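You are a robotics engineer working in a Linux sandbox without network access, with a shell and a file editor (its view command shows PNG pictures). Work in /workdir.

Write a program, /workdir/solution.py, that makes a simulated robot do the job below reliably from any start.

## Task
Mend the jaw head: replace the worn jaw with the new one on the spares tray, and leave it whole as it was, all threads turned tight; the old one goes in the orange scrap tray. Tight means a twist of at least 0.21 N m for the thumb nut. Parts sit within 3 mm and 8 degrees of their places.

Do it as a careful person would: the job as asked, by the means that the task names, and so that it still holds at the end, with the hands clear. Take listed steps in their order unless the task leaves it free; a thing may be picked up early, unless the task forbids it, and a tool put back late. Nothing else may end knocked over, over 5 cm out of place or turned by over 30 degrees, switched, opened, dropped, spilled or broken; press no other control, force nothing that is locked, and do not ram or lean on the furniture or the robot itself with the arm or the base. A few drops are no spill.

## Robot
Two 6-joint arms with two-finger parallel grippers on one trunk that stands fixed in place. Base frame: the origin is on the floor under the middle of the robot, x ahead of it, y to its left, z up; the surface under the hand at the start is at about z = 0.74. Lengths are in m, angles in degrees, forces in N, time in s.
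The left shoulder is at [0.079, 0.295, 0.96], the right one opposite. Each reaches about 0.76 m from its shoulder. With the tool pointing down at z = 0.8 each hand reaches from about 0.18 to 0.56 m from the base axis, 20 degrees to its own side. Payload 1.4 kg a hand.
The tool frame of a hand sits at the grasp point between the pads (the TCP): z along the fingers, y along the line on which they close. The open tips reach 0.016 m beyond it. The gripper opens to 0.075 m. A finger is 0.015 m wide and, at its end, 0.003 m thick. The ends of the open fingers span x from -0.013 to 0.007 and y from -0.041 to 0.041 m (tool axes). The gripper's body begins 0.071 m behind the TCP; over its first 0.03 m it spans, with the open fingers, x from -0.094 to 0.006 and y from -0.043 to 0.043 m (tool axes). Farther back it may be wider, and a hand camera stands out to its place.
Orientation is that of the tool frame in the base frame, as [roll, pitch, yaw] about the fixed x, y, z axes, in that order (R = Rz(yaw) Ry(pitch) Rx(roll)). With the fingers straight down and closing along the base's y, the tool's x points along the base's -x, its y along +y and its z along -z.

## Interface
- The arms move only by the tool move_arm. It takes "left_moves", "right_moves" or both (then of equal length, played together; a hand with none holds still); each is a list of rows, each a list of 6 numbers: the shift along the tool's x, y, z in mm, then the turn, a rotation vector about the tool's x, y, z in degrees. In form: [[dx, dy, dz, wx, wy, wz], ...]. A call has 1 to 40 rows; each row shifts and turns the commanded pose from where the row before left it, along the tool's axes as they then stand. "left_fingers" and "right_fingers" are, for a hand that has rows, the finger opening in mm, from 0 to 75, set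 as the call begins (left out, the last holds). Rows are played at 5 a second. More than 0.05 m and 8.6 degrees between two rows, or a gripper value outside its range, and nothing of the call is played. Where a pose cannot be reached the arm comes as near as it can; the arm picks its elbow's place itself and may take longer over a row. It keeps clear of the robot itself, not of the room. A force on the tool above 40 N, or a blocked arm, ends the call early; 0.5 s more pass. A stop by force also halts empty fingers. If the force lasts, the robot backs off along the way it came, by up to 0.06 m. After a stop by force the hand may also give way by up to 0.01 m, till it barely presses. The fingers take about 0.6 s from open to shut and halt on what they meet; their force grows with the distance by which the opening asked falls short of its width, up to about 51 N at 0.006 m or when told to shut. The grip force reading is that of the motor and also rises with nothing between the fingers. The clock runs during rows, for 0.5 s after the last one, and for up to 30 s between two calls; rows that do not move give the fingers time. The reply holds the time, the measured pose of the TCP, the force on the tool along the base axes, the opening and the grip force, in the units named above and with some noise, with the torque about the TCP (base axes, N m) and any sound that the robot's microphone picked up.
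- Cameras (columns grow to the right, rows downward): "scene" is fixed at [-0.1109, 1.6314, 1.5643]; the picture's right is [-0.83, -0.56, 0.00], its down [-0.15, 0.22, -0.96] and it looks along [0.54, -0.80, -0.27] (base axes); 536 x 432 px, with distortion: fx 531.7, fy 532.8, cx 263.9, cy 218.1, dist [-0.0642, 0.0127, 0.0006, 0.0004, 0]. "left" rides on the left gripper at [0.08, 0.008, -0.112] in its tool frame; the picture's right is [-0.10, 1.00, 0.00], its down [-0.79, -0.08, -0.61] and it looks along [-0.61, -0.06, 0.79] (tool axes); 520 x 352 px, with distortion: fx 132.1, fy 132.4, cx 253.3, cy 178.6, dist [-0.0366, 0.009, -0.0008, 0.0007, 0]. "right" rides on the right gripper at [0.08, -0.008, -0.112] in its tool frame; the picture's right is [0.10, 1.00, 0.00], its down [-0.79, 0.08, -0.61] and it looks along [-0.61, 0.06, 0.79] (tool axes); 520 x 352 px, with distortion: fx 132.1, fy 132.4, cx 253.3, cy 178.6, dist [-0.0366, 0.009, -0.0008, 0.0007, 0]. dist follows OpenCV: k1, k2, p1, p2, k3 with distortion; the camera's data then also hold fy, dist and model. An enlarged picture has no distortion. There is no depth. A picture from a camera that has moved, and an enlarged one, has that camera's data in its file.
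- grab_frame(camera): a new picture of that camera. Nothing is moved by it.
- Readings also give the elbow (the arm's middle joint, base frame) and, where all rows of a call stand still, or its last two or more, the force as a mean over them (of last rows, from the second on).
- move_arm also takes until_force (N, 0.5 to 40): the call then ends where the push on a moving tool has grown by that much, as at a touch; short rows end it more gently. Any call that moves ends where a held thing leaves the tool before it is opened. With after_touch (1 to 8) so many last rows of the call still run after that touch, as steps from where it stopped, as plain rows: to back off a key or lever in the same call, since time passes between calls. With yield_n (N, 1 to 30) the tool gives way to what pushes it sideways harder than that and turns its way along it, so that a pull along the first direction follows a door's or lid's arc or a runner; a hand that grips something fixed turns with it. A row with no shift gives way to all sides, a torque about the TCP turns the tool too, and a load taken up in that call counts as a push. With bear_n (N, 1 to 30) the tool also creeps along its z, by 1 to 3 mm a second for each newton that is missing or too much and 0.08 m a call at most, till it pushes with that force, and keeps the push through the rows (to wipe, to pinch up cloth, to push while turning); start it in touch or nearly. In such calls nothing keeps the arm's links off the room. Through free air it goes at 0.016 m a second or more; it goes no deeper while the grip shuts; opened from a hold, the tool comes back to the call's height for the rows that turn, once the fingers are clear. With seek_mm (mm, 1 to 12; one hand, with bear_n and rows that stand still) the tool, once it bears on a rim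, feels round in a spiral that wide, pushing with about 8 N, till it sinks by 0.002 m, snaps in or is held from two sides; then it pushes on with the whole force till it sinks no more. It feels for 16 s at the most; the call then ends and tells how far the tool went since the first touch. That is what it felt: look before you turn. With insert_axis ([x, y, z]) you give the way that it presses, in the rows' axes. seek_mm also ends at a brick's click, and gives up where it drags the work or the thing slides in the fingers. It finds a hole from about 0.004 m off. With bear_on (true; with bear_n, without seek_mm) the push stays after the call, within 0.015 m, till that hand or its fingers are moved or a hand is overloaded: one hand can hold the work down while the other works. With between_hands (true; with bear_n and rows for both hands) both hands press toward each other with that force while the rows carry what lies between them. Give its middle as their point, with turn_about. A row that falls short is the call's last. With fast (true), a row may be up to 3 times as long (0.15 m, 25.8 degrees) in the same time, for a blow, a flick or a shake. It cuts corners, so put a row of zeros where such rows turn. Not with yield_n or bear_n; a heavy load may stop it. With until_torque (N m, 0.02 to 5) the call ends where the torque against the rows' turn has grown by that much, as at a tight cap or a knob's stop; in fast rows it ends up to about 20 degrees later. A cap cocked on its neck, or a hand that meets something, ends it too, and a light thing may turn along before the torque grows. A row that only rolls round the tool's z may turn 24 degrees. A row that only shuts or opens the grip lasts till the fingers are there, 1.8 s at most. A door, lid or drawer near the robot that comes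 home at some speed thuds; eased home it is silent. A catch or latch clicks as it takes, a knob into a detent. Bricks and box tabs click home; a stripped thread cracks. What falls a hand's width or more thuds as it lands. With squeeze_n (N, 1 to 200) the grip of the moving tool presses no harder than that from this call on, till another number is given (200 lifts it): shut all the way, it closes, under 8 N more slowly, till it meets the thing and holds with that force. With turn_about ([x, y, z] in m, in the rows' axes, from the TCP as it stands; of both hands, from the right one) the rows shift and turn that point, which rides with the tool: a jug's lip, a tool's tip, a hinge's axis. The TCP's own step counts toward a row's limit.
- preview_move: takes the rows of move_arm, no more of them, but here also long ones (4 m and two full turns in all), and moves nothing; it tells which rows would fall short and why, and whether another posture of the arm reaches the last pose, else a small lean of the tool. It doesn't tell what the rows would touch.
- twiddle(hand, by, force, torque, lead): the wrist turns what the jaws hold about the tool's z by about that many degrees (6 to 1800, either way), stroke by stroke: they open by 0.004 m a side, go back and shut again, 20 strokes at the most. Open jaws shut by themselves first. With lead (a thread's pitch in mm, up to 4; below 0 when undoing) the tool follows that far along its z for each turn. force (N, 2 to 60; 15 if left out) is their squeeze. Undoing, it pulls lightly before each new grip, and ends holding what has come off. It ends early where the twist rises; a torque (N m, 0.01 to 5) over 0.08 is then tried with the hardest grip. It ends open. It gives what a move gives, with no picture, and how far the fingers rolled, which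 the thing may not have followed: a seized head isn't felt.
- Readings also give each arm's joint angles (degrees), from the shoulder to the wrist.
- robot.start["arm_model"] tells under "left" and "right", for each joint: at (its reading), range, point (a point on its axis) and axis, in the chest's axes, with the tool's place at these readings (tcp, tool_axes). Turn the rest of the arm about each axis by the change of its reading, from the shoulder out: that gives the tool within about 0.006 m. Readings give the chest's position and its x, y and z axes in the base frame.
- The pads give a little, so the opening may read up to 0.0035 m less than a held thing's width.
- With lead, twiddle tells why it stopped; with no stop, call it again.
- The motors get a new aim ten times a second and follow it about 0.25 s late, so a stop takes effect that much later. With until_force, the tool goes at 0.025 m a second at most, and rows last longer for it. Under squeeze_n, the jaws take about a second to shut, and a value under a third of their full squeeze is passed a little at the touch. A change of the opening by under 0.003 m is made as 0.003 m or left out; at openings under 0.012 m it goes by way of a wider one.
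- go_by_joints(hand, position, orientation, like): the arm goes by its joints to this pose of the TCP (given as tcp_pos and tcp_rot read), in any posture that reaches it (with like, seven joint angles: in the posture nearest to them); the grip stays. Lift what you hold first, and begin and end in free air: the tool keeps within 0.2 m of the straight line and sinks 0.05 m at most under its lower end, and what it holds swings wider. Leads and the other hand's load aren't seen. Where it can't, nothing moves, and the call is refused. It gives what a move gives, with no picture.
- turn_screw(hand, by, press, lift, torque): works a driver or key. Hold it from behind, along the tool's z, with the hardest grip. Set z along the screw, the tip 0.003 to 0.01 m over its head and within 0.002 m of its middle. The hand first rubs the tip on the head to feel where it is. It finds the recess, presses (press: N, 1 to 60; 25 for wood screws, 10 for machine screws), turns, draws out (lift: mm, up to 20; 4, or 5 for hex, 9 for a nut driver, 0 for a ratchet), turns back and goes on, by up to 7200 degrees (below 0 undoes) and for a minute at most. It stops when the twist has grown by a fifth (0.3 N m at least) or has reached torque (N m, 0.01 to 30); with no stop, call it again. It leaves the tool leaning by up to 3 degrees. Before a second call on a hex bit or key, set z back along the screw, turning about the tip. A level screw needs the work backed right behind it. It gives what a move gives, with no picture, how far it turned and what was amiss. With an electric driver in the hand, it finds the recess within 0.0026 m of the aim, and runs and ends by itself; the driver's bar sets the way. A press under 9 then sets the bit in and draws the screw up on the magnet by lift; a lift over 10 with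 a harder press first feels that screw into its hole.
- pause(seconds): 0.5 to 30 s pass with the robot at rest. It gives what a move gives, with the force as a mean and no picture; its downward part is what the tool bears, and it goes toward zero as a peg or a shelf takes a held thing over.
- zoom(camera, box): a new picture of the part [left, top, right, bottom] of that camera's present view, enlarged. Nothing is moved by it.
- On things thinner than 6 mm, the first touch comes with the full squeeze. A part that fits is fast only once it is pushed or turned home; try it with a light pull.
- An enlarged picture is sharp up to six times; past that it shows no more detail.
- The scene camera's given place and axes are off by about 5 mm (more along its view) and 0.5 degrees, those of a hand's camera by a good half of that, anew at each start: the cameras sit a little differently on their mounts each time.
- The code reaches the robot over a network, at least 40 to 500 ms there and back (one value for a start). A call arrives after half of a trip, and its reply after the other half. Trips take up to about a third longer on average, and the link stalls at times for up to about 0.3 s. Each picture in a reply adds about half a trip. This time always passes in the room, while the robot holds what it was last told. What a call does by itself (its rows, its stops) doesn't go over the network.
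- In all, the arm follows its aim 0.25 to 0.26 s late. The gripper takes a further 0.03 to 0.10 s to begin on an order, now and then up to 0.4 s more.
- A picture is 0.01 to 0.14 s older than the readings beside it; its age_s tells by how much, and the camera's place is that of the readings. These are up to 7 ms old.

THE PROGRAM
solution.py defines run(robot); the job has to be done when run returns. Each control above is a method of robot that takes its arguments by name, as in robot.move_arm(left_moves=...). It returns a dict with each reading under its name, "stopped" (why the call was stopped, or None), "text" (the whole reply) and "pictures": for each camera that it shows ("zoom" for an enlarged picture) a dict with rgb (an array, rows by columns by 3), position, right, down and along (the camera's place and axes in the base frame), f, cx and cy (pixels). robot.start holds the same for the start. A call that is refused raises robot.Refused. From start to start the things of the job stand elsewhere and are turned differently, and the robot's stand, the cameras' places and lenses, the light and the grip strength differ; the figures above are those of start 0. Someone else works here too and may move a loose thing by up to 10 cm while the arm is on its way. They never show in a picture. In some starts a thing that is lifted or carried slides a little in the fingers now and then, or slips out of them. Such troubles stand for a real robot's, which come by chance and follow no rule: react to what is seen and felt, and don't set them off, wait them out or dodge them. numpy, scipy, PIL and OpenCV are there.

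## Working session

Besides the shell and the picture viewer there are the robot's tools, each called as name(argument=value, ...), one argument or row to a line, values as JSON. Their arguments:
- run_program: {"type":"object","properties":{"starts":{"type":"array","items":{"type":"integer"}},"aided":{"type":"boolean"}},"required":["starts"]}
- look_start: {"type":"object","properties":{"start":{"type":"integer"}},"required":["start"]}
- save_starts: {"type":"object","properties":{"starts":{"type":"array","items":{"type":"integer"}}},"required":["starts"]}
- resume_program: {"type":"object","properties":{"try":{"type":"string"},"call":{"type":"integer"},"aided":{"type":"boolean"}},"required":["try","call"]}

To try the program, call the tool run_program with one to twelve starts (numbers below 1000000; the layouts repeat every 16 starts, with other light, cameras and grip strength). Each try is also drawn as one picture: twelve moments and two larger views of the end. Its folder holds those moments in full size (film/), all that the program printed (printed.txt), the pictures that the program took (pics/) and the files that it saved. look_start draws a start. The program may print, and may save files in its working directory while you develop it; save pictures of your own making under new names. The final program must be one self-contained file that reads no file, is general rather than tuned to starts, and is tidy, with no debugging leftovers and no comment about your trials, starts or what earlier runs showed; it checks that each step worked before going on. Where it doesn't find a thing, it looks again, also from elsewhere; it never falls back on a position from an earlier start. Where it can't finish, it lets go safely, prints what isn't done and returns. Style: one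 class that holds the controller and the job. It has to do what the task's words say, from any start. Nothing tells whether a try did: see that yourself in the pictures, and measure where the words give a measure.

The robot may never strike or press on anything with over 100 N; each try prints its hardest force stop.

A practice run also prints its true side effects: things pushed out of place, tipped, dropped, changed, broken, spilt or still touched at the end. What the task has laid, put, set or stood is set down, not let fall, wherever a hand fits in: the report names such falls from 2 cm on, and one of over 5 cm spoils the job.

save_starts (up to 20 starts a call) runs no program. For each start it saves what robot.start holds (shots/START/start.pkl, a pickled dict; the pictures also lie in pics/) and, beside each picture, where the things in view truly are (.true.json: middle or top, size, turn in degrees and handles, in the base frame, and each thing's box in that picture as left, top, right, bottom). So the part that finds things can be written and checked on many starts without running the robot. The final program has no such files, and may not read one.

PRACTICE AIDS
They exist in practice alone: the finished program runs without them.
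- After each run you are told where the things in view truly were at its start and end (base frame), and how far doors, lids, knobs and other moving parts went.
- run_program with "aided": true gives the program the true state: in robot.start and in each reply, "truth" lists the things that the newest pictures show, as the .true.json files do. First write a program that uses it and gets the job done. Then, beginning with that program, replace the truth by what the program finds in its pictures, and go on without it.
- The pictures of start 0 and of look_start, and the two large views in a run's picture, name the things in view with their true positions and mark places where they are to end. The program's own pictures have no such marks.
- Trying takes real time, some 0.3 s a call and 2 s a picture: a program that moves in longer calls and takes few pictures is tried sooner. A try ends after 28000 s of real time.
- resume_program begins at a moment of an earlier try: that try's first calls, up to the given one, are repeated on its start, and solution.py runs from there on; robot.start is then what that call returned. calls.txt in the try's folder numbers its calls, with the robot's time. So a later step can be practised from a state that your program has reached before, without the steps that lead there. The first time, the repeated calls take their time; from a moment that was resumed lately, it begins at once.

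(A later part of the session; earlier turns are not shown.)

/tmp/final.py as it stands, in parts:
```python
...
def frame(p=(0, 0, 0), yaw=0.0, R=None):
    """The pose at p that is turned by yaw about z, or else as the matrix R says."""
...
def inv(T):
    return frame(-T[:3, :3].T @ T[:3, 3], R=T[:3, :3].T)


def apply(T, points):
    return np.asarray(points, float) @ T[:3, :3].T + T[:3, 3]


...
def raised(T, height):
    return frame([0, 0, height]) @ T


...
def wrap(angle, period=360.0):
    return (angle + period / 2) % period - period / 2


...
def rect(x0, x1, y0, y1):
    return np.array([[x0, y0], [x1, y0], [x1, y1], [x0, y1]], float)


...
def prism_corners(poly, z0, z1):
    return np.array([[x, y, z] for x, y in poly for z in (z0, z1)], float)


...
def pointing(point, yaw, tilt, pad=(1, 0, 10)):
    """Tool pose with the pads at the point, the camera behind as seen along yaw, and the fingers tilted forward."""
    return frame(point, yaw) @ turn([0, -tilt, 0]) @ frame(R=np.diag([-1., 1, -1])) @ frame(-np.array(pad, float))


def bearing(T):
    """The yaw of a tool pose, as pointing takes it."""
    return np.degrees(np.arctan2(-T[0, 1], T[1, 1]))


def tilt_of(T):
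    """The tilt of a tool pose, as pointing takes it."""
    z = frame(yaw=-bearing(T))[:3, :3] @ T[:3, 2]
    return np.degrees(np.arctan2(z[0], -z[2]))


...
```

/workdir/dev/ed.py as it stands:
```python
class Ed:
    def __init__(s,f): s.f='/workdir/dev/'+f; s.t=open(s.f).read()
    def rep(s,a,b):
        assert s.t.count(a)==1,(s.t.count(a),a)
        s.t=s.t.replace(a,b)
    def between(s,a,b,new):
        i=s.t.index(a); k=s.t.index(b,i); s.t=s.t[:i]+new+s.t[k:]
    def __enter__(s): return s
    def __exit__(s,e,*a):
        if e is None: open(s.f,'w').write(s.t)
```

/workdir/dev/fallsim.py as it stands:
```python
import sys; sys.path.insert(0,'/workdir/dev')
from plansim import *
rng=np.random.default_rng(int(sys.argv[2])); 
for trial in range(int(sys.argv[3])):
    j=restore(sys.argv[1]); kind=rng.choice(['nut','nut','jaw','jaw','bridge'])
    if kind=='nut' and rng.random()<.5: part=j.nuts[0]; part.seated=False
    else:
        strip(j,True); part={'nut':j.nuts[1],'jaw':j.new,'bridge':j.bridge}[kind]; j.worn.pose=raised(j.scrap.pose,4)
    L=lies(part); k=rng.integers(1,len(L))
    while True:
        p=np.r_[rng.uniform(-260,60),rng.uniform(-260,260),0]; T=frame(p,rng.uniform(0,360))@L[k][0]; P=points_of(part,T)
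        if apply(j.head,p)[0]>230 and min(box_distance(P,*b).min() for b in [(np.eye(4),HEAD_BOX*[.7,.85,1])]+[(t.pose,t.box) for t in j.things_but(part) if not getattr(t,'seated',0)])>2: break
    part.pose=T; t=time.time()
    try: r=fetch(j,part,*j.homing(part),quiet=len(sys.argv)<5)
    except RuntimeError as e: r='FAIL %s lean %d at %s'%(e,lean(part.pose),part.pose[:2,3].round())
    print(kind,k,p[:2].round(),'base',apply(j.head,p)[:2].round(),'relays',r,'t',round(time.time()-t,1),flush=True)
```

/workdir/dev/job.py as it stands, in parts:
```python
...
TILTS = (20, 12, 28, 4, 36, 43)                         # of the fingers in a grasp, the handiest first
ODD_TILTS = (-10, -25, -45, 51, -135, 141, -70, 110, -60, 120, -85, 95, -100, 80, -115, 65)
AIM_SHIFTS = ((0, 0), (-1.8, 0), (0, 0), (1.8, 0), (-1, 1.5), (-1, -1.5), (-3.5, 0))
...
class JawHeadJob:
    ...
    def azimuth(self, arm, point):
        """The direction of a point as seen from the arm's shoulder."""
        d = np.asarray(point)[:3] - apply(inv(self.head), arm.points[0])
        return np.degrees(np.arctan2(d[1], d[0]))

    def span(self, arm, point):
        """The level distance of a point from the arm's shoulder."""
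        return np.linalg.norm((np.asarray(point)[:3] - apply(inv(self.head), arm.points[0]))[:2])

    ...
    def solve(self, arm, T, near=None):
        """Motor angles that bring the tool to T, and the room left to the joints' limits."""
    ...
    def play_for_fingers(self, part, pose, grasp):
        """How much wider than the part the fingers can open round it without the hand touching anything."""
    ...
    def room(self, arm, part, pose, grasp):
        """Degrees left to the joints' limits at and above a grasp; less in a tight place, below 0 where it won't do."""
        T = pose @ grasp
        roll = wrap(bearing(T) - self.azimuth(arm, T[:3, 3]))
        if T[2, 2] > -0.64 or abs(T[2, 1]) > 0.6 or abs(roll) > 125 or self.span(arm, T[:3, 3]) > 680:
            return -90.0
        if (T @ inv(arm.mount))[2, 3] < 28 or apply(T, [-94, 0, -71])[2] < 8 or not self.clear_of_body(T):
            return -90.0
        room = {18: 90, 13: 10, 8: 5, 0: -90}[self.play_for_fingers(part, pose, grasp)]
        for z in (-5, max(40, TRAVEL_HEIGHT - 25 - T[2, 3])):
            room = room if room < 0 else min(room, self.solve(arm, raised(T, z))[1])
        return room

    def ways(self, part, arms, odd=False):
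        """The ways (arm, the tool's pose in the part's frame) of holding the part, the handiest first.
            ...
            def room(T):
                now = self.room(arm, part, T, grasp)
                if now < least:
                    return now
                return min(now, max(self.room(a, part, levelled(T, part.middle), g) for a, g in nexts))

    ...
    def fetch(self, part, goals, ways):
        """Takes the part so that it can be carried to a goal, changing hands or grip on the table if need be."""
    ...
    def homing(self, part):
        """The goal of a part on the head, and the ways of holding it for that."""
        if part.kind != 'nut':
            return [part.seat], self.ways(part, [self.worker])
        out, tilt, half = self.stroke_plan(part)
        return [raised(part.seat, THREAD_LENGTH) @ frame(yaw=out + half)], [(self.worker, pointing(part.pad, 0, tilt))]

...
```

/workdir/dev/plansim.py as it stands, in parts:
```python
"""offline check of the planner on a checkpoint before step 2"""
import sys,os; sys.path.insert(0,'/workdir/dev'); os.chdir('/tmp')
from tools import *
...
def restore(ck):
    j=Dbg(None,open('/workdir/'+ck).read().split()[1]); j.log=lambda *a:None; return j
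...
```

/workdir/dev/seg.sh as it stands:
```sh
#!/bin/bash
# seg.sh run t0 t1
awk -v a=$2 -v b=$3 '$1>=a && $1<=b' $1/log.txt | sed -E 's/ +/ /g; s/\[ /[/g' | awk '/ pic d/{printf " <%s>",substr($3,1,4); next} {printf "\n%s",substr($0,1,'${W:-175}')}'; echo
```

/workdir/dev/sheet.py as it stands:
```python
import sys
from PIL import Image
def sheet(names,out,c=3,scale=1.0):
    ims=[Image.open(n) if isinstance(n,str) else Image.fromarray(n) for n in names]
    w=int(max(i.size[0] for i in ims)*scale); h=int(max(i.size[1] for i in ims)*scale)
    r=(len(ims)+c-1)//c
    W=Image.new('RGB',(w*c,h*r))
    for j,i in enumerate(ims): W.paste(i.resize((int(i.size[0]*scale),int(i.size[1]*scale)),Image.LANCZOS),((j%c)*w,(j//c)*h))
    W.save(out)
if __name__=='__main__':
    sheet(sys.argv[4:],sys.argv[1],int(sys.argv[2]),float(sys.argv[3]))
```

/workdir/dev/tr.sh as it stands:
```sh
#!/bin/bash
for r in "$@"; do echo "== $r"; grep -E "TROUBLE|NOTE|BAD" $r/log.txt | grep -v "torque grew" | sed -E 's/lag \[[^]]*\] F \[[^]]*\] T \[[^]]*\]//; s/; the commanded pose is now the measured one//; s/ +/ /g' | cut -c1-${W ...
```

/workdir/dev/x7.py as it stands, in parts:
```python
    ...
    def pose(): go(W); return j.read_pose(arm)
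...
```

run_program(
  starts=[49,50,51,52,53,54,55,56,57,58,67,83],
  aided=true,
)

```text
start 49: the program ran to its end; ended at 1847 s after 734 calls; force stops 0; side effects: none; picture: runs/025_start49/film.png
truly, at the start (base frame, m): jaw middle [0.504, 0.151, 0.781], turned 135.0 degrees; jaw middle [0.41, -0.182, 0.765], turned 36.0 degrees; cam ring middle [0.508, 0.13, 0.812], turned -90.0 degrees; funnel bridge middle [0.525, 0.13, 0.82], turned -90.0 degrees; thumb nut middle [0.525, 0.2, 0.82], turned -90.0 degrees; thumb nut middle [0.525, 0.06, 0.82], turned -90.0 degrees; worn jaw middle [0.504, 0.109, 0.781], turned -135.0 degrees; orange scrap tray top [0.64, -0.17, 0.744], turned -90.0 degrees; spares tray middle [0.413, -0.18, 0.748], turned -54.0 degrees
truly, at the end (base frame, m): jaw middle [0.546, 0.109, 0.781], turned -45.0 degrees; jaw middle [0.504, 0.151, 0.781], turned 135.0 degrees; jaw middle [0.504, 0.109, 0.781], turned -136.0 degrees; cam ring middle [0.508, 0.13, 0.812], turned -90.0 degrees; funnel bridge middle [0.525, 0.131, 0.82], turned -90.0 degrees; thumb nut middle [0.525, 0.2, 0.82], turned 13.0 degrees; thumb nut middle [0.525, 0.06, 0.82], turned 74.0 degrees; worn jaw middle [0.639, -0.171, 0.765], turned -169.0 degrees; orange scrap tray top [0.64, -0.17, 0.744], turned -90.0 degrees; spares tray middle [0.413, -0.18, 0.748], turned -54.0 degrees
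The right thumb nut is tight at 0.38 N m.
The left thumb nut is tight at 0.39 N m.
The right thumb nut is tight at 0.35 N m.
The jaw head is mended.

start 50: the program ran to its end; ended at 1874 s after 718 calls; force stops 0; side effects: none; picture: runs/025_start50/film.png
truly, at the start (base frame, m): jaw middle [0.504, 0.151, 0.781], turned 135.0 degrees; jaw middle [0.489, -0.11, 0.765], turned -17.0 degrees; cam ring middle [0.508, 0.13, 0.812], turned -90.0 degrees; funnel bridge middle [0.525, 0.13, 0.82], turned -90.0 degrees; thumb nut middle [0.525, 0.2, 0.82], turned -90.0 degrees; thumb nut middle [0.525, 0.06, 0.82], turned -90.0 degrees; worn jaw middle [0.504, 0.109, 0.781], turned -135.0 degrees; orange scrap tray top [0.64, -0.17, 0.744], turned -90.0 degrees; spares tray middle [0.493, -0.111, 0.748], turned -107.0 degrees
truly, at the end (base frame, m): jaw middle [0.546, 0.109, 0.781], turned -45.0 degrees; jaw middle [0.504, 0.151, 0.781], turned 135.0 degrees; jaw middle [0.504, 0.109, 0.781], turned -136.0 degrees; cam ring middle [0.509, 0.129, 0.812], turned -90.0 degrees; funnel bridge middle [0.526, 0.13, 0.82], turned -90.0 degrees; thumb nut middle [0.525, 0.2, 0.82], turned 13.0 degrees; thumb nut middle [0.525, 0.06, 0.82], turned 73.0 degrees; worn jaw middle [0.637, -0.17, 0.765], turned -167.0 degrees; orange scrap tray top [0.64, -0.17, 0.744], turned -90.0 degrees; spares tray middle [0.493, -0.111, 0.748], turned -107.0 degrees
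The right thumb nut is tight at 0.42 N m.
Trying to screw the left thumb nut on: the left thumb nut slipped out of the fingers.
The left thumb nut is tight at 0.39 N m.
The right thumb nut is tight at 0.42 N m.
The jaw head is mended.

start 51: the program ran to its end; ended at 1906 s after 787 calls; force stops 0; side effects: none; picture: runs/025_start51/film.png
truly, at the start (base frame, m): jaw middle [0.285, -0.349, 0.765], turned -10.0 degrees; cam ring middle [0.522, -0.196, 0.812], turned -135.0 degrees; funnel bridge middle [0.534, -0.209, 0.82], turned -135.0 degrees; thumb nut middle [0.583, -0.159, 0.82], turned -135.0 degrees; thumb nut middle [0.484, -0.258, 0.82], turned -135.0 degrees; worn jaw middle [0.504, -0.209, 0.781], turned 180.0 degrees; orange scrap tray top [0.403, -0.502, 0.744], turned -135.0 degrees; spares tray middle [0.289, -0.35, 0.748], turned -100.0 degrees; scrap tray middle [0.403, -0.502, 0.755], turned -135.0 degrees; leaflet middle [0.711, -0.357, 0.873], turned -127.0 degrees
truly, at the end (base frame, m): jaw middle [0.534, -0.239, 0.781], turned -90.0 degrees; jaw middle [0.534, -0.179, 0.781], turned 90.0 degrees; jaw middle [0.504, -0.209, 0.781], turned -179.0 degrees; cam ring middle [0.523, -0.196, 0.812], turned -135.0 degrees; funnel bridge middle [0.534, -0.208, 0.82], turned -135.0 degrees; thumb nut middle [0.583, -0.159, 0.82], turned -84.0 degrees; thumb nut middle [0.484, -0.258, 0.82], turned -7.0 degrees; worn jaw middle [0.402, -0.502, 0.765], turned 150.0 degrees; orange scrap tray top [0.403, -0.502, 0.744], turned -135.0 degrees; spares tray middle [0.289, -0.35, 0.748], turned -100.0 degrees; scrap tray middle [0.403, -0.502, 0.755], turned -135.0 degrees; leaflet middle [0.711, -0.357, 0.873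], turned -127.0 degrees
The right thumb nut is tight at 0.39 N m.
Trying to screw the left thumb nut on: the left thumb nut is not seen on its stud.
The left thumb nut is tight at 0.36 N m.
The right thumb nut is tight at 0.43 N m.
The jaw head is mended.

start 52: the program ran to its end; ended at 1836 s after 653 calls; force stops 0; side effects: none; picture: runs/025_start52/film.png
truly, at the start (base frame, m): jaw middle [0.504, 0.251, 0.781], turned 135.0 degrees; jaw middle [0.477, -0.076, 0.765], turned -21.0 degrees; cam ring middle [0.508, 0.23, 0.812], turned -90.0 degrees; funnel bridge middle [0.525, 0.23, 0.82], turned -90.0 degrees; thumb nut middle [0.525, 0.3, 0.82], turned -90.0 degrees; thumb nut middle [0.525, 0.16, 0.82], turned -90.0 degrees; worn jaw middle [0.504, 0.209, 0.781], turned -135.0 degrees; orange scrap tray top [0.64, -0.07, 0.744], turned -90.0 degrees; spares tray middle [0.481, -0.077, 0.748], turned -111.0 degrees; scrap tray middle [0.64, -0.07, 0.755], turned -90.0 degrees
truly, at the end (base frame, m): jaw middle [0.546, 0.208, 0.781], turned -45.0 degrees; jaw middle [0.504, 0.251, 0.781], turned 135.0 degrees; jaw middle [0.504, 0.209, 0.781], turned -136.0 degrees; cam ring middle [0.509, 0.229, 0.812], turned -90.0 degrees; funnel bridge middle [0.526, 0.229, 0.82], turned -90.0 degrees; thumb nut middle [0.525, 0.3, 0.82], turned 6.0 degrees; thumb nut middle [0.525, 0.16, 0.82], turned -38.0 degrees; worn jaw middle [0.647, -0.08, 0.765], turned -159.0 degrees; orange scrap tray top [0.64, -0.07, 0.744], turned -90.0 degrees; spares tray middle [0.481, -0.078, 0.748], turned -111.0 degrees
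Trying to take the funnel bridge off: the funnel bridge slipped out of the fingers.
The right thumb nut is tight at 0.38 N m.
The left thumb nut is tight at 0.35 N m.
The right thumb nut is tight at 0.35 N m.
The jaw head is mended.

start 53: the program ran to its end; ended at 1890 s after 819 calls; force stops 0; side effects: none; picture: runs/025_start53/film.png
truly, at the start (base frame, m): jaw middle [0.504, 0.151, 0.781], turned 135.0 degrees; jaw middle [0.483, -0.087, 0.765], turned 15.0 degrees; cam ring middle [0.508, 0.13, 0.812], turned -90.0 degrees; funnel bridge middle [0.525, 0.13, 0.82], turned -90.0 degrees; thumb nut middle [0.525, 0.2, 0.82], turned -90.0 degrees; thumb nut middle [0.525, 0.06, 0.82], turned -90.0 degrees; orange scrap tray top [0.64, -0.17, 0.744], turned -90.0 degrees; spares tray middle [0.487, -0.086, 0.748], turned -75.0 degrees
truly, at the end (base frame, m): jaw middle [0.546, 0.108, 0.781], turned -45.0 degrees; jaw middle [0.504, 0.151, 0.781], turned 135.0 degrees; jaw middle [0.504, 0.108, 0.781], turned -136.0 degrees; cam ring middle [0.509, 0.129, 0.812], turned -90.0 degrees; funnel bridge middle [0.526, 0.129, 0.82], turned -90.0 degrees; thumb nut middle [0.525, 0.2, 0.82], turned -42.0 degrees; thumb nut middle [0.525, 0.06, 0.82], turned -1.0 degrees; worn jaw middle [0.637, -0.169, 0.765], turned -167.0 degrees; orange scrap tray top [0.64, -0.17, 0.744], turned -90.0 degrees; spares tray middle [0.487, -0.086, 0.748], turned -75.0 degrees
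The right thumb nut is tight at 0.43 N m.
The left thumb nut is tight at 0.41 N m.
The right thumb nut is tight at 0.35 N m.
The jaw head is mended.

start 54: the program ran to its end; ended at 1845 s after 759 calls; force stops 0; side effects: none; picture: runs/025_start54/film.png
truly, at the start (base frame, m): jaw middle [0.504, 0.151, 0.781], turned 135.0 degrees; jaw middle [0.394, -0.192, 0.765], turned 19.0 degrees; cam ring middle [0.508, 0.13, 0.812], turned -90.0 degrees; funnel bridge middle [0.525, 0.13, 0.82], turned -90.0 degrees; thumb nut middle [0.525, 0.2, 0.82], turned -90.0 degrees; thumb nut middle [0.525, 0.06, 0.82], turned -90.0 degrees; orange scrap tray top [0.64, -0.17, 0.744], turned -90.0 degrees; spares tray middle [0.397, -0.191, 0.748], turned -71.0 degrees
truly, at the end (base frame, m): jaw middle [0.546, 0.109, 0.781], turned -45.0 degrees; jaw middle [0.504, 0.151, 0.781], turned 135.0 degrees; jaw middle [0.504, 0.109, 0.781], turned -136.0 degrees; cam ring middle [0.508, 0.129, 0.812], turned -90.0 degrees; funnel bridge middle [0.526, 0.129, 0.82], turned -90.0 degrees; thumb nut middle [0.525, 0.2, 0.82], turned 11.0 degrees; thumb nut middle [0.525, 0.06, 0.82], turned 71.0 degrees; worn jaw middle [0.64, -0.172, 0.765], turned -167.0 degrees; orange scrap tray top [0.64, -0.17, 0.744], turned -90.0 degrees; spares tray middle [0.397, -0.191, 0.748], turned -71.0 degrees
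The right thumb nut is tight at 0.34 N m.
The left thumb nut is tight at 0.40 N m.
The right thumb nut is tight at 0.36 N m.
The jaw head is mended.

start 55: the program ran to its end; ended at 1918 s after 700 calls; force stops 0; side effects: none; picture: runs/025_start55/film.png
truly, at the start (base frame, m): jaw middle [0.504, 0.201, 0.781], turned 135.0 degrees; jaw middle [0.462, -0.107, 0.765], turned 16.0 degrees; cam ring middle [0.508, 0.18, 0.812], turned -90.0 degrees; funnel bridge middle [0.525, 0.18, 0.82], turned -90.0 degrees; thumb nut middle [0.525, 0.25, 0.82], turned -90.0 degrees; thumb nut middle [0.525, 0.11, 0.82], turned -90.0 degrees; worn jaw middle [0.504, 0.159, 0.781], turned -135.0 degrees; orange scrap tray top [0.64, -0.12, 0.744], turned -90.0 degrees; spares tray middle [0.465, -0.106, 0.748], turned -74.0 degrees; scrap tray middle [0.64, -0.12, 0.755], turned -90.0 degrees
truly, at the end (base frame, m): jaw middle [0.547, 0.158, 0.781], turned -46.0 degrees; jaw middle [0.504, 0.201, 0.781], turned 134.0 degrees; jaw middle [0.504, 0.159, 0.781], turned -136.0 degrees; cam ring middle [0.509, 0.179, 0.812], turned -90.0 degrees; funnel bridge middle [0.526, 0.179, 0.82], turned -90.0 degrees; thumb nut middle [0.525, 0.25, 0.82], turned 17.0 degrees; thumb nut middle [0.525, 0.11, 0.82], turned 78.0 degrees; worn jaw middle [0.644, -0.118, 0.765], turned -162.0 degrees; orange scrap tray top [0.64, -0.12, 0.744], turned -90.0 degrees; spares tray middle [0.465, -0.106, 0.748], turned -74.0 degrees
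The right thumb nut is tight at 0.43 N m.
Trying to screw the left thumb nut on: the left thumb nut slipped out of the fingers.
The left thumb nut is tight at 0.40 N m.
The right thumb nut is tight at 0.38 N m.
The jaw head is mended.

start 56: the program ran to its end; ended at 1233 s after 449 calls; force stops 0; side effects: none; picture: runs/025_start56/film.png
truly, at the start (base frame, m): jaw middle [0.504, 0.151, 0.781], turned 135.0 degrees; jaw middle [0.493, -0.149, 0.765], turned -10.0 degrees; cam ring middle [0.508, 0.13, 0.812], turned -90.0 degrees; funnel bridge middle [0.525, 0.13, 0.82], turned -90.0 degrees; thumb nut middle [0.525, 0.2, 0.82], turned -90.0 degrees; thumb nut middle [0.525, 0.06, 0.82], turned -90.0 degrees; orange scrap tray top [0.64, -0.17, 0.744], turned -90.0 degrees; spares tray middle [0.497, -0.149, 0.748], turned -100.0 degrees
truly, at the end (base frame, m): jaw middle [0.546, 0.109, 0.781], turned -45.0 degrees; jaw middle [0.546, 0.151, 0.781], turned 45.0 degrees; jaw middle [0.504, 0.151, 0.781], turned 135.0 degrees; jaw middle [0.658, 0.007, 0.75], turned -78.0 degrees; cam ring middle [0.334, 0.23, 0.756], turned 30.0 degrees; funnel bridge middle [0.513, 0.31, 0.755], turned -180.0 degrees; thumb nut middle [0.375, 0.086, 0.747], turned -47.0 degrees; worn jaw middle [0.636, -0.173, 0.765], turned -167.0 degrees; orange scrap tray top [0.64, -0.17, 0.744], turned -90.0 degrees; spares tray middle [0.497, -0.149, 0.748], turned -100.0 degrees; leaflet middle [0.76, 0.171, 0.873], turned -83.0 degrees; scrap tray middle [0.64, -0.17, 0.755], turned -90.0 degrees
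Trying to take the left thumb nut off: the left thumb nut slipped out of the fingers.
Trying to put the new jaw in: the new jaw slipped out of the fingers.
Trying to put the new jaw in: the new jaw cannot be carried from where it lies.
Trying to put the new jaw in: the new jaw cannot be carried from where it lies.
Trying to put the new jaw in: the new jaw cannot be carried from where it lies.
Trying to put the new jaw in: the new jaw cannot be carried from where it lies.
Trying to put the new jaw in: the new jaw cannot be carried from where it lies.
Trying to put the new jaw in: the new jaw cannot be carried from where it lies.
Trying to put the new jaw in: the new jaw cannot be carried from where it lies.
Not done: put the new jaw in

start 57: the program ran to its end; ended at 2002 s after 755 calls; force stops 0; side effects: none; picture: runs/025_start57/film.png
truly, at the start (base frame, m): jaw middle [0.504, 0.151, 0.781], turned 135.0 degrees; jaw middle [0.452, -0.198, 0.765], turned -30.0 degrees; cam ring middle [0.508, 0.13, 0.812], turned -90.0 degrees; funnel bridge middle [0.525, 0.13, 0.82], turned -90.0 degrees; thumb nut middle [0.525, 0.2, 0.82], turned -90.0 degrees; thumb nut middle [0.525, 0.06, 0.82], turned -90.0 degrees; worn jaw middle [0.504, 0.109, 0.781], turned -135.0 degrees; orange scrap tray top [0.64, -0.17, 0.744], turned -90.0 degrees; spares tray middle [0.455, -0.2, 0.748], turned -120.0 degrees
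truly, at the end (base frame, m): jaw middle [0.546, 0.109, 0.781], turned -45.0 degrees; jaw middle [0.504, 0.151, 0.781], turned 135.0 degrees; jaw middle [0.504, 0.109, 0.781], turned -136.0 degrees; cam ring middle [0.508, 0.13, 0.812], turned -90.0 degrees; funnel bridge middle [0.526, 0.129, 0.82], turned -90.0 degrees; thumb nut middle [0.525, 0.2, 0.82], turned 7.0 degrees; thumb nut middle [0.525, 0.06, 0.82], turned 79.0 degrees; worn jaw middle [0.641, -0.169, 0.765], turned -167.0 degrees; orange scrap tray top [0.64, -0.17, 0.744], turned -90.0 degrees; spares tray middle [0.455, -0.2, 0.748], turned -120.0 degrees
The right thumb nut is tight at 0.41 N m.
The left thumb nut is tight at 0.38 N m.
The right thumb nut is tight at 0.40 N m.
The jaw head is mended.

start 58: the program ran to its end; ended at 1962 s after 820 calls; force stops 0; side effects: none; picture: runs/025_start58/film.png
truly, at the start (base frame, m): jaw middle [0.504, 0.151, 0.781], turned 135.0 degrees; jaw middle [0.444, -0.112, 0.765], turned -5.0 degrees; cam ring middle [0.508, 0.13, 0.812], turned -90.0 degrees; funnel bridge middle [0.525, 0.13, 0.82], turned -90.0 degrees; thumb nut middle [0.525, 0.2, 0.82], turned -90.0 degrees; thumb nut middle [0.525, 0.06, 0.82], turned -90.0 degrees; worn jaw middle [0.504, 0.109, 0.781], turned -135.0 degrees; orange scrap tray top [0.64, -0.17, 0.744], turned -90.0 degrees; spares tray middle [0.448, -0.112, 0.748], turned -95.0 degrees
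truly, at the end (base frame, m): jaw middle [0.546, 0.109, 0.781], turned -45.0 degrees; jaw middle [0.504, 0.151, 0.781], turned 135.0 degrees; jaw middle [0.504, 0.109, 0.781], turned -136.0 degrees; cam ring middle [0.509, 0.129, 0.812], turned -90.0 degrees; funnel bridge middle [0.526, 0.129, 0.82], turned -90.0 degrees; thumb nut middle [0.525, 0.2, 0.82], turned 94.0 degrees; thumb nut middle [0.525, 0.06, 0.82], turned -24.0 degrees; worn jaw middle [0.64, -0.17, 0.765], turned -166.0 degrees; orange scrap tray top [0.64, -0.17, 0.744], turned -90.0 degrees; spares tray middle [0.448, -0.112, 0.748], turned -95.0 degrees
Trying to put the funnel bridge back: the funnel bridge slipped out of the fingers.
Trying to put the funnel bridge back: the funnel bridge slipped out of the fingers.
The right thumb nut is tight at 0.37 N m.
The left thumb nut is tight at 0.41 N m.
The right thumb nut is tight at 0.38 N m.
The jaw head is mended.

start 67: the program ran to its end; ended at 1811 s after 774 calls; force stops 0; side effects: none; picture: runs/025_start67/film.png
truly, at the start (base frame, m): jaw middle [0.285, -0.349, 0.765], turned -10.0 degrees; cam ring middle [0.522, -0.196, 0.812], turned -135.0 degrees; funnel bridge middle [0.534, -0.209, 0.82], turned -135.0 degrees; thumb nut middle [0.583, -0.159, 0.82], turned -135.0 degrees; thumb nut middle [0.484, -0.258, 0.82], turned -135.0 degrees; worn jaw middle [0.504, -0.209, 0.781], turned 180.0 degrees; orange scrap tray top [0.403, -0.502, 0.744], turned -135.0 degrees; spares tray middle [0.289, -0.35, 0.748], turned -100.0 degrees; scrap tray middle [0.403, -0.502, 0.755], turned -135.0 degrees
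truly, at the end (base frame, m): jaw middle [0.534, -0.239, 0.781], turned -90.0 degrees; jaw middle [0.534, -0.179, 0.781], turned 90.0 degrees; jaw middle [0.505, -0.208, 0.781], turned -180.0 degrees; cam ring middle [0.523, -0.197, 0.812], turned -135.0 degrees; funnel bridge middle [0.535, -0.208, 0.82], turned -135.0 degrees; thumb nut middle [0.583, -0.159, 0.82], turned -82.0 degrees; thumb nut middle [0.484, -0.258, 0.82], turned -5.0 degrees; worn jaw middle [0.404, -0.503, 0.765], turned 149.0 degrees; orange scrap tray top [0.403, -0.502, 0.744], turned -135.0 degrees; spares tray middle [0.289, -0.35, 0.748], turned -100.0 degrees; scrap tray middle [0.403, -0.502, 0.755], turned -135.0 degrees; leaflet middle [0.711, -0.357, 0.873], turned -127.0 degrees
The right thumb nut is tight at 0.36 N m.
The left thumb nut is tight at 0.35 N m.
The right thumb nut is tight at 0.36 N m.
The jaw head is mended.

start 83: the program ran to its end; ended at 2106 s after 894 calls; force stops 0; side effects: none; picture: runs/025_start83/film.png
truly, at the start (base frame, m): jaw middle [0.285, -0.349, 0.765], turned -10.0 degrees; cam ring middle [0.522, -0.196, 0.812], turned -135.0 degrees; funnel bridge middle [0.534, -0.209, 0.82], turned -135.0 degrees; thumb nut middle [0.583, -0.159, 0.82], turned -135.0 degrees; thumb nut middle [0.484, -0.258, 0.82], turned -135.0 degrees; worn jaw middle [0.504, -0.209, 0.781], turned -180.0 degrees; orange scrap tray top [0.403, -0.502, 0.744], turned -135.0 degrees; spares tray middle [0.289, -0.35, 0.748], turned -100.0 degrees; scrap tray middle [0.403, -0.502, 0.755], turned -135.0 degrees
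truly, at the end (base frame, m): jaw middle [0.534, -0.239, 0.781], turned -90.0 degrees; jaw middle [0.534, -0.178, 0.781], turned 90.0 degrees; jaw middle [0.504, -0.209, 0.781], turned 180.0 degrees; cam ring middle [0.523, -0.196, 0.812], turned -136.0 degrees; funnel bridge middle [0.535, -0.208, 0.82], turned -135.0 degrees; thumb nut middle [0.583, -0.159, 0.82], turned -86.0 degrees; thumb nut middle [0.484, -0.258, 0.82], turned -5.0 degrees; worn jaw middle [0.405, -0.503, 0.765], turned 149.0 degrees; orange scrap tray top [0.403, -0.502, 0.744], turned -135.0 degrees; spares tray middle [0.289, -0.35, 0.748], turned -100.0 degrees; scrap tray middle [0.403, -0.502, 0.755], turned -135.0 degrees; leaflet middle [0.711, -0.357, 0.873], turned -127.0 degrees
The right thumb nut is tight at 0.41 N m.
The left thumb nut is tight at 0.42 N m.
The right thumb nut is tight at 0.35 N m.
The jaw head is mended.
```

```bash
cd /workdir; W=170 dev/tr.sh runs/025_start*; T=$(grep "new jaw slipped" runs/025_start56/log.txt | awk '{print $1}'); W=190 dev/seg.sh runs/025_start56 $(python3 -c "print($T-50,$T+110)"); ls runs/025_start56/ck*
```

```text
== runs/025_start49
== runs/025_start50
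1480.0 NOTE tool [ -0.64 180.54 37.32] gap 0.0 26.4 stopped in row 10 (left hand): the held thing left the tool
1480.0 TROUBLE the left thumb nut slipped out of the fingers
== runs/025_start51
1770.2 TROUBLE the left thumb nut is not seen on its stud
== runs/025_start52
 666.0 NOTE tool [-114.46 214.68 68.18] gap 0.0 36.7 stopped in row 24 (left hand): the held thing left the tool
 666.0 TROUBLE the funnel bridge slipped out of the fingers
== runs/025_start53
== runs/025_start54
== runs/025_start55
1506.0 NOTE tool [-18.54 180.24 40.76] gap 0.0 38.1 stopped in row 10 (left hand): the held thing left the tool
1506.0 TROUBLE the left thumb nut slipped out of the fingers
== runs/025_start56
 656.5 NOTE tool [-14.43 178.29 129.64] gap 0.0 34.9 heard: thud stopped in row 10 (left hand): the held thing left the tool
 656.5 TROUBLE the left thumb nut slipped out of the fingers
 907.1 NOTE tool [-101.34 -83.77 141.21] gap 0.0 38.5 heard: thud stopped in row 15 (left hand): the held thing left the tool
 907.1 TROUBLE the new jaw slipped out of the fingers
1091.8 TROUBLE the new jaw cannot be carried from where it lies
1114.5 TROUBLE the new jaw cannot be carried from where it lies
1136.9 TROUBLE the new jaw cannot be carried from where it lies
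1159.3 TROUBLE the new jaw cannot be carried from where it lies
1181.7 TROUBLE the new jaw cannot be carried from where it lies
1204.5 TROUBLE the new jaw cannot be carried from where it lies
1227.1 TROUBLE the new jaw cannot be carried from where it lies
== runs/025_start57
== runs/025_start58
1073.7 NOTE tool [-114.59 197.35 58.25] gap 0.0 39.6 stopped in row 13 (left hand): the held thing left the tool
1073.7 TROUBLE the funnel bridge slipped out of the fingers
1121.4 NOTE tool [-116.01 195.63 130.41] gap 0.0 35.1 stopped in row 6 (left hand): the held thing left the tool
1121.4 TROUBLE the funnel bridge slipped out of the fingers
== runs/025_start67
== runs/025_start83

 864.1 measure new jaw 0.78 98 [-1.69 0.17 0.44 -0.3 1.86 -0.4 ] at [-179.46 -135.77 27.09 -1.86 1.16 89.41] <d075>
 868.2 down tool [-178.48 -133.63 30.42] lag [1.48 1.71 5.5 -0.18 -0.32 -0.03] F [-1.0, -0.6, 1.8] T [-0.06, -0.03, -0.04] gap 19.6 49.9
 875.9 measure new jaw 0.83 129 [1.14 0.18 -1.36 -0.07 0.44 0.1 ] at [-179.44 -132.11 -3.56 -0.39 0.29 90.07] <d076>
 875.9 plan new jaw left 180.0 20.0 [-21.21 -21.21 20. -0. -0. -135. ] True
 888.9 measure new jaw 0.85 108 [-6.83 -0.13 2.57 0.01 0.43 1.09] at [-179.3 -138.92 -0.94 -0.72 0.65 91.16] <d077>
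 894.3 measure new jaw 0.9 96 [0.59 0.11 0.65 0.43 -0.33 -0.45] at [-179.42 -138.32 -0.3 -0.13 0.73 90.7 ] <d078>
 899.0 measure new jaw 0.9 107 [0.58 -0.34 0.1 -0.28 -0.56 0.45] at [-179.09 -137.74 -0.2 0.1 0.07 91.15] <d079>
 899.0 round tool [-178.32 -133.72 32.46] lag [0.56 0.49 0.03 -0.02 -0.11 0.02] F [0.2, 0.6, 0.8] T [0.0, -0.03, -0.01] gap 37.4 0.0
 903.6 lifted tool [-180.09 -132.49 46.57] lag [-1.39 1.63 -3.95 0.35 0.37 0.08] F [-0.1, 1.1, -1.8] T [-0.01, -0.05, 0.02] gap 19.6 49.6
 907.1 NOTE tool [-101.34 -83.77 141.21] lag [4.05 -3.31 6.71 -0.73 -1.17 0.12] F [-2.4, 1.6, -1.2] T [-0.03, 0.02, -0.03] gap 0.0 38.5 heard: thud stopped in row 15 (left hand): the held th
 907.1 CHECKPOINT 8t2 call 368 real 907
 907.1 TROUBLE the new jaw slipped out of the fingers
 918.8 patch spares tray [-27.72 -284.72 0. 0. 0. 82.87] [135.09 119.83] True <d080>
 918.8 rough 0.86 [6.64 -6.61 16.08 126.41 -1.93 126.83]
 918.8 rough 1.0 [14.63 -86.56 93.02 110.43 -29.49 110.52] <d081>
 918.8 found new jaw [(0.71, 57, array([-32., -6., 77.]), 120)] level [(0.55, 51), (0.62, 21), (0.93, 15), (0.71, 41), (0.95, 22)] <d082>
 918.8 found new jaw [] level [(0.39, 41), (0.6, 43), (0.56, 57), (0.39, 46), (0.72, 32)] <d083>
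 950.3 confirm [(0.32, 88)] [-42.91 -10.7 83.85 156. -0.48 88.75] <d084>
 956.3 confirm [(0.34, 79)] [-43.38 -5.02 83.44 154.49 -0.45 89.52] <d085>
 962.3 patch spares tray [-24.58 -286.38 0. 0. 0. 78.69] [133.88 115.05] True <d086>
 962.3 rough 0.65 [-25.12 -6.57 91.34 68.66 70.16 -68.33] <d087>
 962.3 found new jaw [] level [(0.96, 25), (0.47, 53), (0.55, 42), (0.61, 23), (0.7, 43)] <d088>
 981.9 patch spares tray [-26.77 -284.99 0. 0. 0. 79.11] [132.37 112.09] True <d089> <d090>
 996.4 patch spares tray [-28.28 -283.43 0. 0. 0. 80.22] [135.66 118.33] True <d091>
 996.4 rough 0.72 [7.73 -275.57 13.35 13.97 121.72 118.65]
 996.4 rough 0.59 [23.54 -287.76 19.87 -68.58 67.9 69.28] <d092>
 996.4 found new jaw [] level [(0.32, 114), (0.46, 97), (0.5, 108), (0.46, 94), (0.42, 98)] <d093>
 996.4 found new jaw [] level [(0.33, 117), (0.61, 82), (0.59, 86), (0.55, 92), (0.55, 101)] <d094>
runs/025_start56/ck_1.txt
runs/025_start56/ck_2.txt
runs/025_start56/ck_3.txt
runs/025_start56/ck_3t1.txt
runs/025_start56/ck_4.txt
runs/025_start56/ck_5.txt
runs/025_start56/ck_6.txt
runs/025_start56/ck_7.txt
runs/025_start56/ck_8.txt
runs/025_start56/ck_8t2.txt
runs/025_start56/ck_8t3.txt
runs/025_start56/ck_8t4.txt
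runs/025_start56/ck_8t5.txt
runs/025_start56/ck_8t6.txt
runs/025_start56/ck_8t7.txt
runs/025_start56/ck_8t8.txt
```

```bash
cd /workdir && W=190 dev/seg.sh runs/025_start56 1000 1120; ls runs/025_start56/d10[0-9]*.jpg; python3 dev/sheet.py /tmp/s.png 3 1 $(ls runs/025_start56/d*_confirm_new_jaw.jpg | sed -n 3,4p) $(ls runs/025_start56/d*_scan.jpg | tail -4)
```

```text
1027.8 patch spares tray [-29.21 -279.8 0. 0. 0. 79.38] [132.16 113.92] True <d095>
1027.8 rough 0.76 [-16.67 157.84 15.35 -69.03 68.52 67.49]
1027.8 rough 0.86 [-12.86 16.61 83.62 -86.12 23.41 -23.94]
1027.8 rough 0.71 [-32.49 -15.63 91.39 -100.92 41.53 100.69]
1027.8 rough 0.86 [-18.45 -9.33 86.02 -85.38 35.07 -34.83] <d096>
1027.8 found new jaw [] level [(0.6, 35), (0.6, 43), (0.58, 36), (0.81, 21), (0.8, 35)] <d097>
1027.8 found new jaw [] level [(0.48, 127), (0.41, 115), (0.47, 90), (0.51, 87), (0.51, 101)] <d098>
1027.8 found new jaw [] level [(0.57, 54), (0.64, 47), (0.61, 41), (0.7, 64), (0.67, 48)] <d099>
1027.8 found new jaw [] level [(0.43, 112), (0.59, 102), (0.49, 80), (0.55, 92), (0.53, 110)] <d100>
1077.0 patch spares tray [-25.53 -284.78 0. 0. 0. 79.22] [135.8 117.98] True <d101>
1077.0 rough 0.93 [122.22 -129.75 6.53 -75.64 59.11 -58.71] <d102>
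1077.0 found new jaw [(0.96, 114, array([140., -125., 5.]), 90), (0.94, 85, array([144., -127., 2.]), 90)] level [(0.46, 114), (0.96, 114), (0.94, 85), (0.5, 88), (0.59, 117)] <d103>
1091.8 confirm [(0.89, 115), (0.91, 85)] [156.83 -120.95 7.76 73.54 -59.76 -61.2 ] <d104>
1091.8 CHECKPOINT 8t3 call 406 real 1117
1091.8 TROUBLE the new jaw cannot be carried from where it lies
1102.8 patch spares tray [-26.23 -284.88 0. 0. 0. 80.54] [135.16 119.37] True <d105>
1102.8 rough 0.95 [122.42 -129.89 6.36 -75.31 59.29 -59.45] <d106>
1102.8 found new jaw [(0.92, 114, array([140., -126., 6.]), 90), (0.96, 85, array([141., -126., 5.]), 90)] level [(0.46, 117), (0.92, 114), (0.96, 85), (0.56, 111), (0.61, 88)] <d107>
1114.5 confirm [(0.91, 115), (0.94, 85)] [158.21 -121.06 7.15 73.75 -59.92 -60.69] <d108>
1114.5 CHECKPOINT 8t4 call 413 real 1135
1114.5 TROUBLE the new jaw cannot be carried from where it lies
runs/025_start56/d100_found_new_jaw.jpg
runs/025_start56/d101_scan.jpg
runs/025_start56/d102_search_new_jaw.jpg
runs/025_start56/d103_found_new_jaw.jpg
runs/025_start56/d104_confirm_new_jaw.jpg
runs/025_start56/d105_scan.jpg
runs/025_start56/d106_search_new_jaw.jpg
runs/025_start56/d107_found_new_jaw.jpg
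runs/025_start56/d108_confirm_new_jaw.jpg
runs/025_start56/d109_scan.jpg
```

View /tmp/s.png

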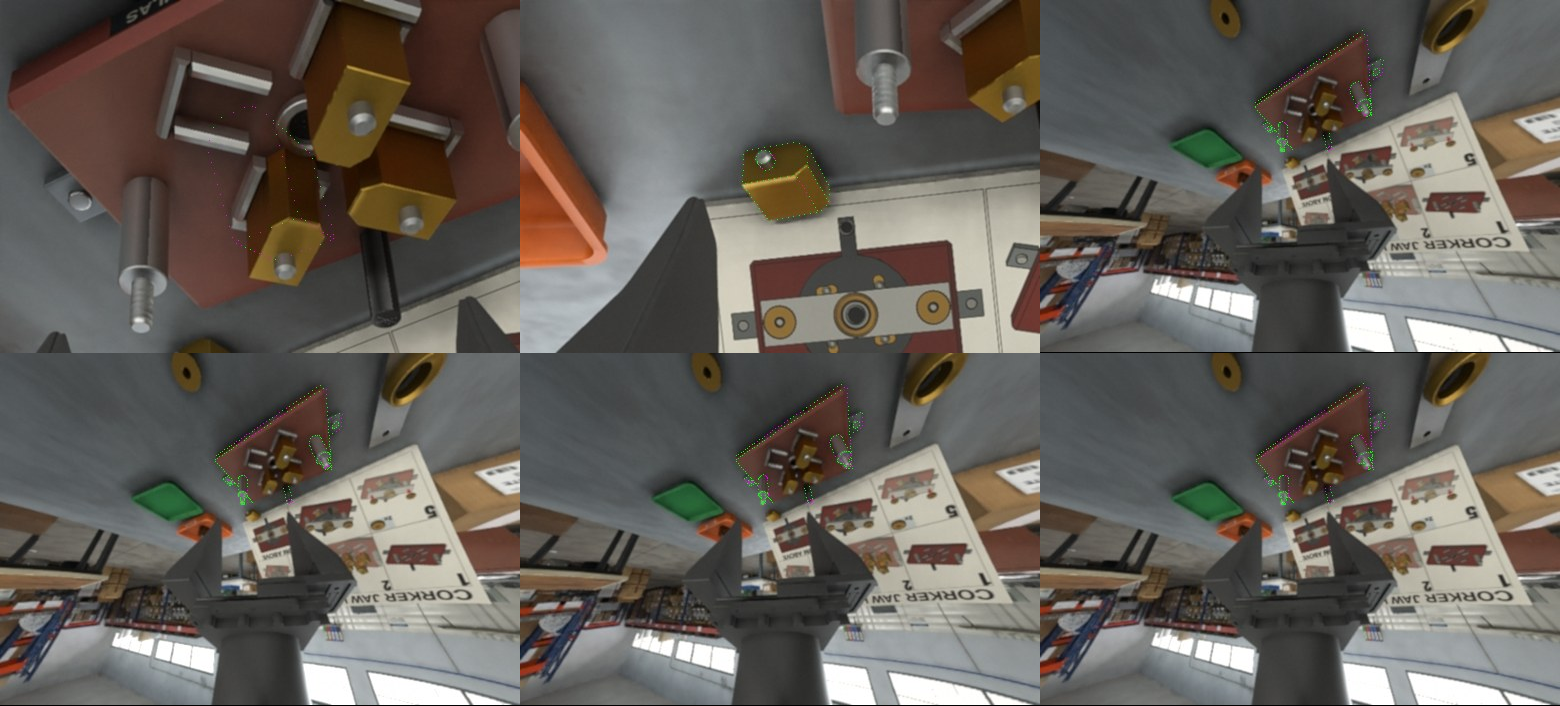

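```bash
cd /workdir && cat > /tmp/far.py <<'E'
import sys; sys.path.insert(0,'/workdir/dev')
from plansim import *
j=restore('runs/025_start56/ck_8t3.txt'); p=j.new
print('middle',apply(p.pose,p.middle),'base',apply(j.head@p.pose,p.middle),[j.span(a,apply(p.pose,p.middle)) for a in j.arms],[a.offsets for a in j.arms])
print(p.pose[:3,:3])
res=[]
for arm,g in j.ways(p,j.arms,odd=True):
    T=p.pose@g
    if T[2,2]>-0.3 or abs(T[2,1])>0.6: continue
    roll=wrap(bearing(T)-j.azimuth(arm,T[:3,3]))
    if abs(roll)>125: continue
    q,r=j.solve(arm,raised(T,-5)); r2=j.solve(arm,raised(T,90))[1]
    res.append((round(r,1),round(r2,1),arm.side,'tilt',round(tilt_of(T)),'roll',round(roll),'span',round(j.span(arm,T[:3,3])),'cam z',round((T@inv(arm.mount))[2,3]),'play',j.play_for_fingers(p,p.pose,g),'room',round(j.room(arm,p,p.pose,g),1),q.round()))
for r in sorted(res,key=lambda r:-r[0])[:14]: print(*r)
a=j.arms[1]
for tilt in (36,43,50,55,60,65,70):
    out=[]
    for least in (0.1,4,12):
        s=max(s for s in range(500,780,2) if j.solve(a,frame(apply(inv(j.head),a.points[0])*[1,1,0],27)@pointing([s,0,10],0,tilt))[1]>least); out.append(s)
    T=pointing([0,0,10],0,tilt); print(tilt,out,'cam z',(T@inv(a.mount))[2,3].round(),'housing low',apply(T,prism_corners(rect(9,108,-35,35),-150,-92))[:,2].min().round())
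E
python3 /tmp/far.py
```

```text
middle [ 139.2  -124.59    8.13] base [676.1   12.25 749.08] [np.float64(679.7729330581781), np.float64(690.7377344758528)] [array([-1.54,  0.03, -0.55, -1.03, -2.25, -0.95]), array([ 0.95,  0.02, -0.5 , -3.2 ,  1.34,  0.1 ])]
[[ 0.2   0.02 -0.98]
 [-0.98  0.   -0.2 ]
 [-0.    1.    0.02]]
44.7 46.2 right tilt 64 roll -15 span 670 cam z -12 play 18 room -90.0 [ 30.  72.  67. -18. 105.   8.]
40.8 42.4 right tilt 64 roll -15 span 677 cam z -12 play 18 room -90.0 [ 30.  74.  63. -16. 105.   8.]
33.1 34.9 right tilt 64 roll -14 span 691 cam z -13 play 18 room -90.0 [ 29.  77.  55. -12. 104.   8.]
28.1 29.0 left tilt 64 roll 39 span 663 cam z -10 play 18 room -90.0 [ 36.  79.  50.  -2. 134.  26.]
24.0 25.1 left tilt 64 roll 38 span 670 cam z -10 play 18 room -90.0 [ 35.  81.  46.   0. 133.  26.]
15.1 16.7 left tilt 64 roll 38 span 681 cam z -10 play 18 room -90.0 [ 34.  85.  37.   4. 132.  25.]
-3.6 -8.6 right tilt 44 roll -15 span 672 cam z 39 play 18 room -3.6 [ 28.  87.  22.  31. 100.  12.]
-8.6 -13.2 right tilt 44 roll -15 span 680 cam z 39 play 18 room -8.6 [ 28.  87.  22.  30. 100.  12.]
-12.5 -11.8 left tilt 65 roll -53 span 674 cam z -13 play 0 room -90.0 [ 17.  92.  22.  18.  40. -34.]
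-15.4 -19.9 left tilt 44 roll 39 span 665 cam z 41 play 18 room -15.4 [ 32.  87.  22.  33. 120.  34.]
-17.4 -21.4 right tilt 44 roll -14 span 693 cam z 39 play 18 room -90.0 [28. 87. 22. 27. 99. 11.]
-18.9 -23.2 left tilt 44 roll 38 span 672 cam z 40 play 18 room -18.9 [ 32.  87.  22.  32. 120.  33.]
-25.1 -29.0 left tilt 44 roll 37 span 683 cam z 40 play 18 room -90.0 [ 31.  87.  22.  30. 119.  32.]
-35.7 -39.5 left tilt 45 roll -52 span 676 cam z 38 play 0 room -90 [ 20.  87.  22.  34.  57. -43.]
36 [646, 644, 638] cam z 60.0 housing low 30.0
43 [672, 670, 666] cam z 43.0 housing low 12.0
50 [698, 696, 690] cam z 25.0 housing low -6.0
55 [712, 712, 706] cam z 12.0 housing low -19.0
60 [726, 726, 720] cam z -1.0 housing low -32.0
65 [738, 736, 732] cam z -14.0 housing low -44.0
70 [748, 746, 742] cam z -26.0 housing low -56.0
```

```bash
cd /workdir/dev && cp job.py job_025.py && cat > /tmp/e3.py <<'E'
import sys,re; sys.path.insert(0,'.')
from ed import Ed
with Ed('job.py') as e:
    e.rep("ODD_TILTS = (-10, -25, -45, 51, -135, 141, -70, 110, -60, 120, -85, 95, -100, 80, -115, 65)",
          "ODD_TILTS = (-10, -25, -45, 51, -135, 141, -70, 110, -60, 120, -85, 95, -100, 80, -115, 65, 47, -42, 137, -132)")
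    e.rep("self.span(arm, T[:3, 3]) > 680:","self.span(arm, T[:3, 3]) > 710:")
E
python3 /tmp/e3.py; cd /workdir; cat > /tmp/far2.py <<'E'
import sys; sys.path.insert(0,'/workdir/dev')
from plansim import *
for k in range(3,9):
    j=restore('runs/025_start56/ck_8t%d.txt'%k); j.new.lost=False; print(k,apply(j.new.pose,j.new.middle))
    try: fetch(j,j.new,*j.homing(j.new))
    except RuntimeError as e: print('FAIL',e)
E
python3 /tmp/far2.py
sed -i 's/rng.uniform(-260,60),rng.uniform(-260,260)/rng.uniform(-280,150),rng.uniform(-280,280)/; s/k=rng.integers(1,len(L))/k=rng.integers(0,len(L))/' dev/fallsim.py
(timeout 500 python3 dev/fallsim.py runs/025_start56/ck_2.txt 1 150 > /tmp/f1.txt &) ; timeout 500 python3 dev/fallsim.py runs/025_start52/ck_2.txt 2 150 > /tmp/f2.txt; sleep 5; wc -l /tmp/f?.txt; grep -h FAIL /tmp/f?.txt | sed -E 's/relays FAIL the .* cannot be carried from where it lies//'
```

```text
3 [ 139.2  -124.59    8.13]
FAIL the new jaw cannot be carried from where it lies
4 [ 140.6  -124.78    7.42]
FAIL the new jaw cannot be carried from where it lies
5 [ 140.54 -123.95    7.07]
FAIL the new jaw cannot be carried from where it lies
6 [ 141.06 -124.94    6.54]
FAIL the new jaw cannot be carried from where it lies
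7 [ 140.22 -125.84    7.05]
FAIL the new jaw cannot be carried from where it lies
8 [ 140.37 -124.54    6.91]
FAIL the new jaw cannot be carried from where it lies
  129 /tmp/f1.txt
  150 /tmp/f2.txt
  279 total
jaw 2 [ 129. -199.] base [667. -63.]  lean 90 at [ 123. -216.] t 1.2
nut 0 [ 76. -51.] base [612.  85.]  lean 0 at [ 76. -51.] t 3.2
jaw 4 [ 97. -16.] base [632. 120.]  lean 90 at [94.  2.] t 1.6
bridge 1 [105. -43.] base [640.  93.]  lean 90 at [112. -38.] t 0.5
nut 2 [135. -55.] base [671.  82.]  lean 90 at [137. -63.] t 0.8
nut 1 [ 100. -103.] base [637.  34.]  lean 180 at [ 100. -103.] t 1.2
jaw 1 [ 96. -45.] base [632.  91.]  lean 90 at [ 87. -30.] t 0.8
nut 2 [144. -61.] base [680.  76.]  lean 90 at [152. -62.] t 0.7
nut 2 [  89. -108.] base [626.  28.]  lean 90 at [  94. -114.] t 1.3
jaw 1 [135. -58.] base [671.  79.]  lean 90 at [118. -53.] t 0.7
nut 2 [116. -48.] base [652.  89.]  lean 90 at [109. -49.] t 0.9
nut 1 [115. -10.] base [637. 221.]  lean 180 at [115. -10.] t 0.9
jaw 1 [103. -97.] base [625. 134.]  lean 90 at [ 93. -82.] t 0.6
nut 2 [ 94. -49.] base [616. 181.]  lean 90 at [ 93. -41.] t 1.0
nut 2 [83.  9.] base [605. 240.]  lean 90 at [89.  4.] t 0.4
jaw 0 [117. -52.] base [639. 178.]  lean 0 at [117. -52.] t 1.5
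jaw 3 [136.  51.] base [658. 282.]  lean 90 at [143.  35.] t 1.3
jaw 4 [ 124. -182.] base [646.  48.]  lean 90 at [ 133. -198.] t 1.5
jaw 1 [120.  91.] base [642. 322.]  lean 90 at [138.  92.] t 0.7
jaw 3 [ 127. -110.] base [649. 121.]  lean 90 at [ 145. -110.] t 0.9
bridge 0 [145.  67.] base [667. 297.]  lean 0 at [145.  67.] t 1.1
nut 0 [ 134. -176.] base [655.  55.]  lean 0 at [ 134. -176.] t 5.0
nut 1 [100. -54.] base [621. 177.]  lean 180 at [100. -54.] t 0.6
jaw 4 [ 112. -159.] base [634.  72.]  lean 90 at [ 124. -146.] t 1.9
jaw 2 [108. -27.] base [630. 203.]  lean 90 at [ 95. -39.] t 0.7
jaw 1 [125. -47.] base [647. 184.]  lean 90 at [135. -62.] t 0.6
jaw 1 [94. 75.] base [616. 305.]  lean 90 at [99. 92.] t 0.7
```

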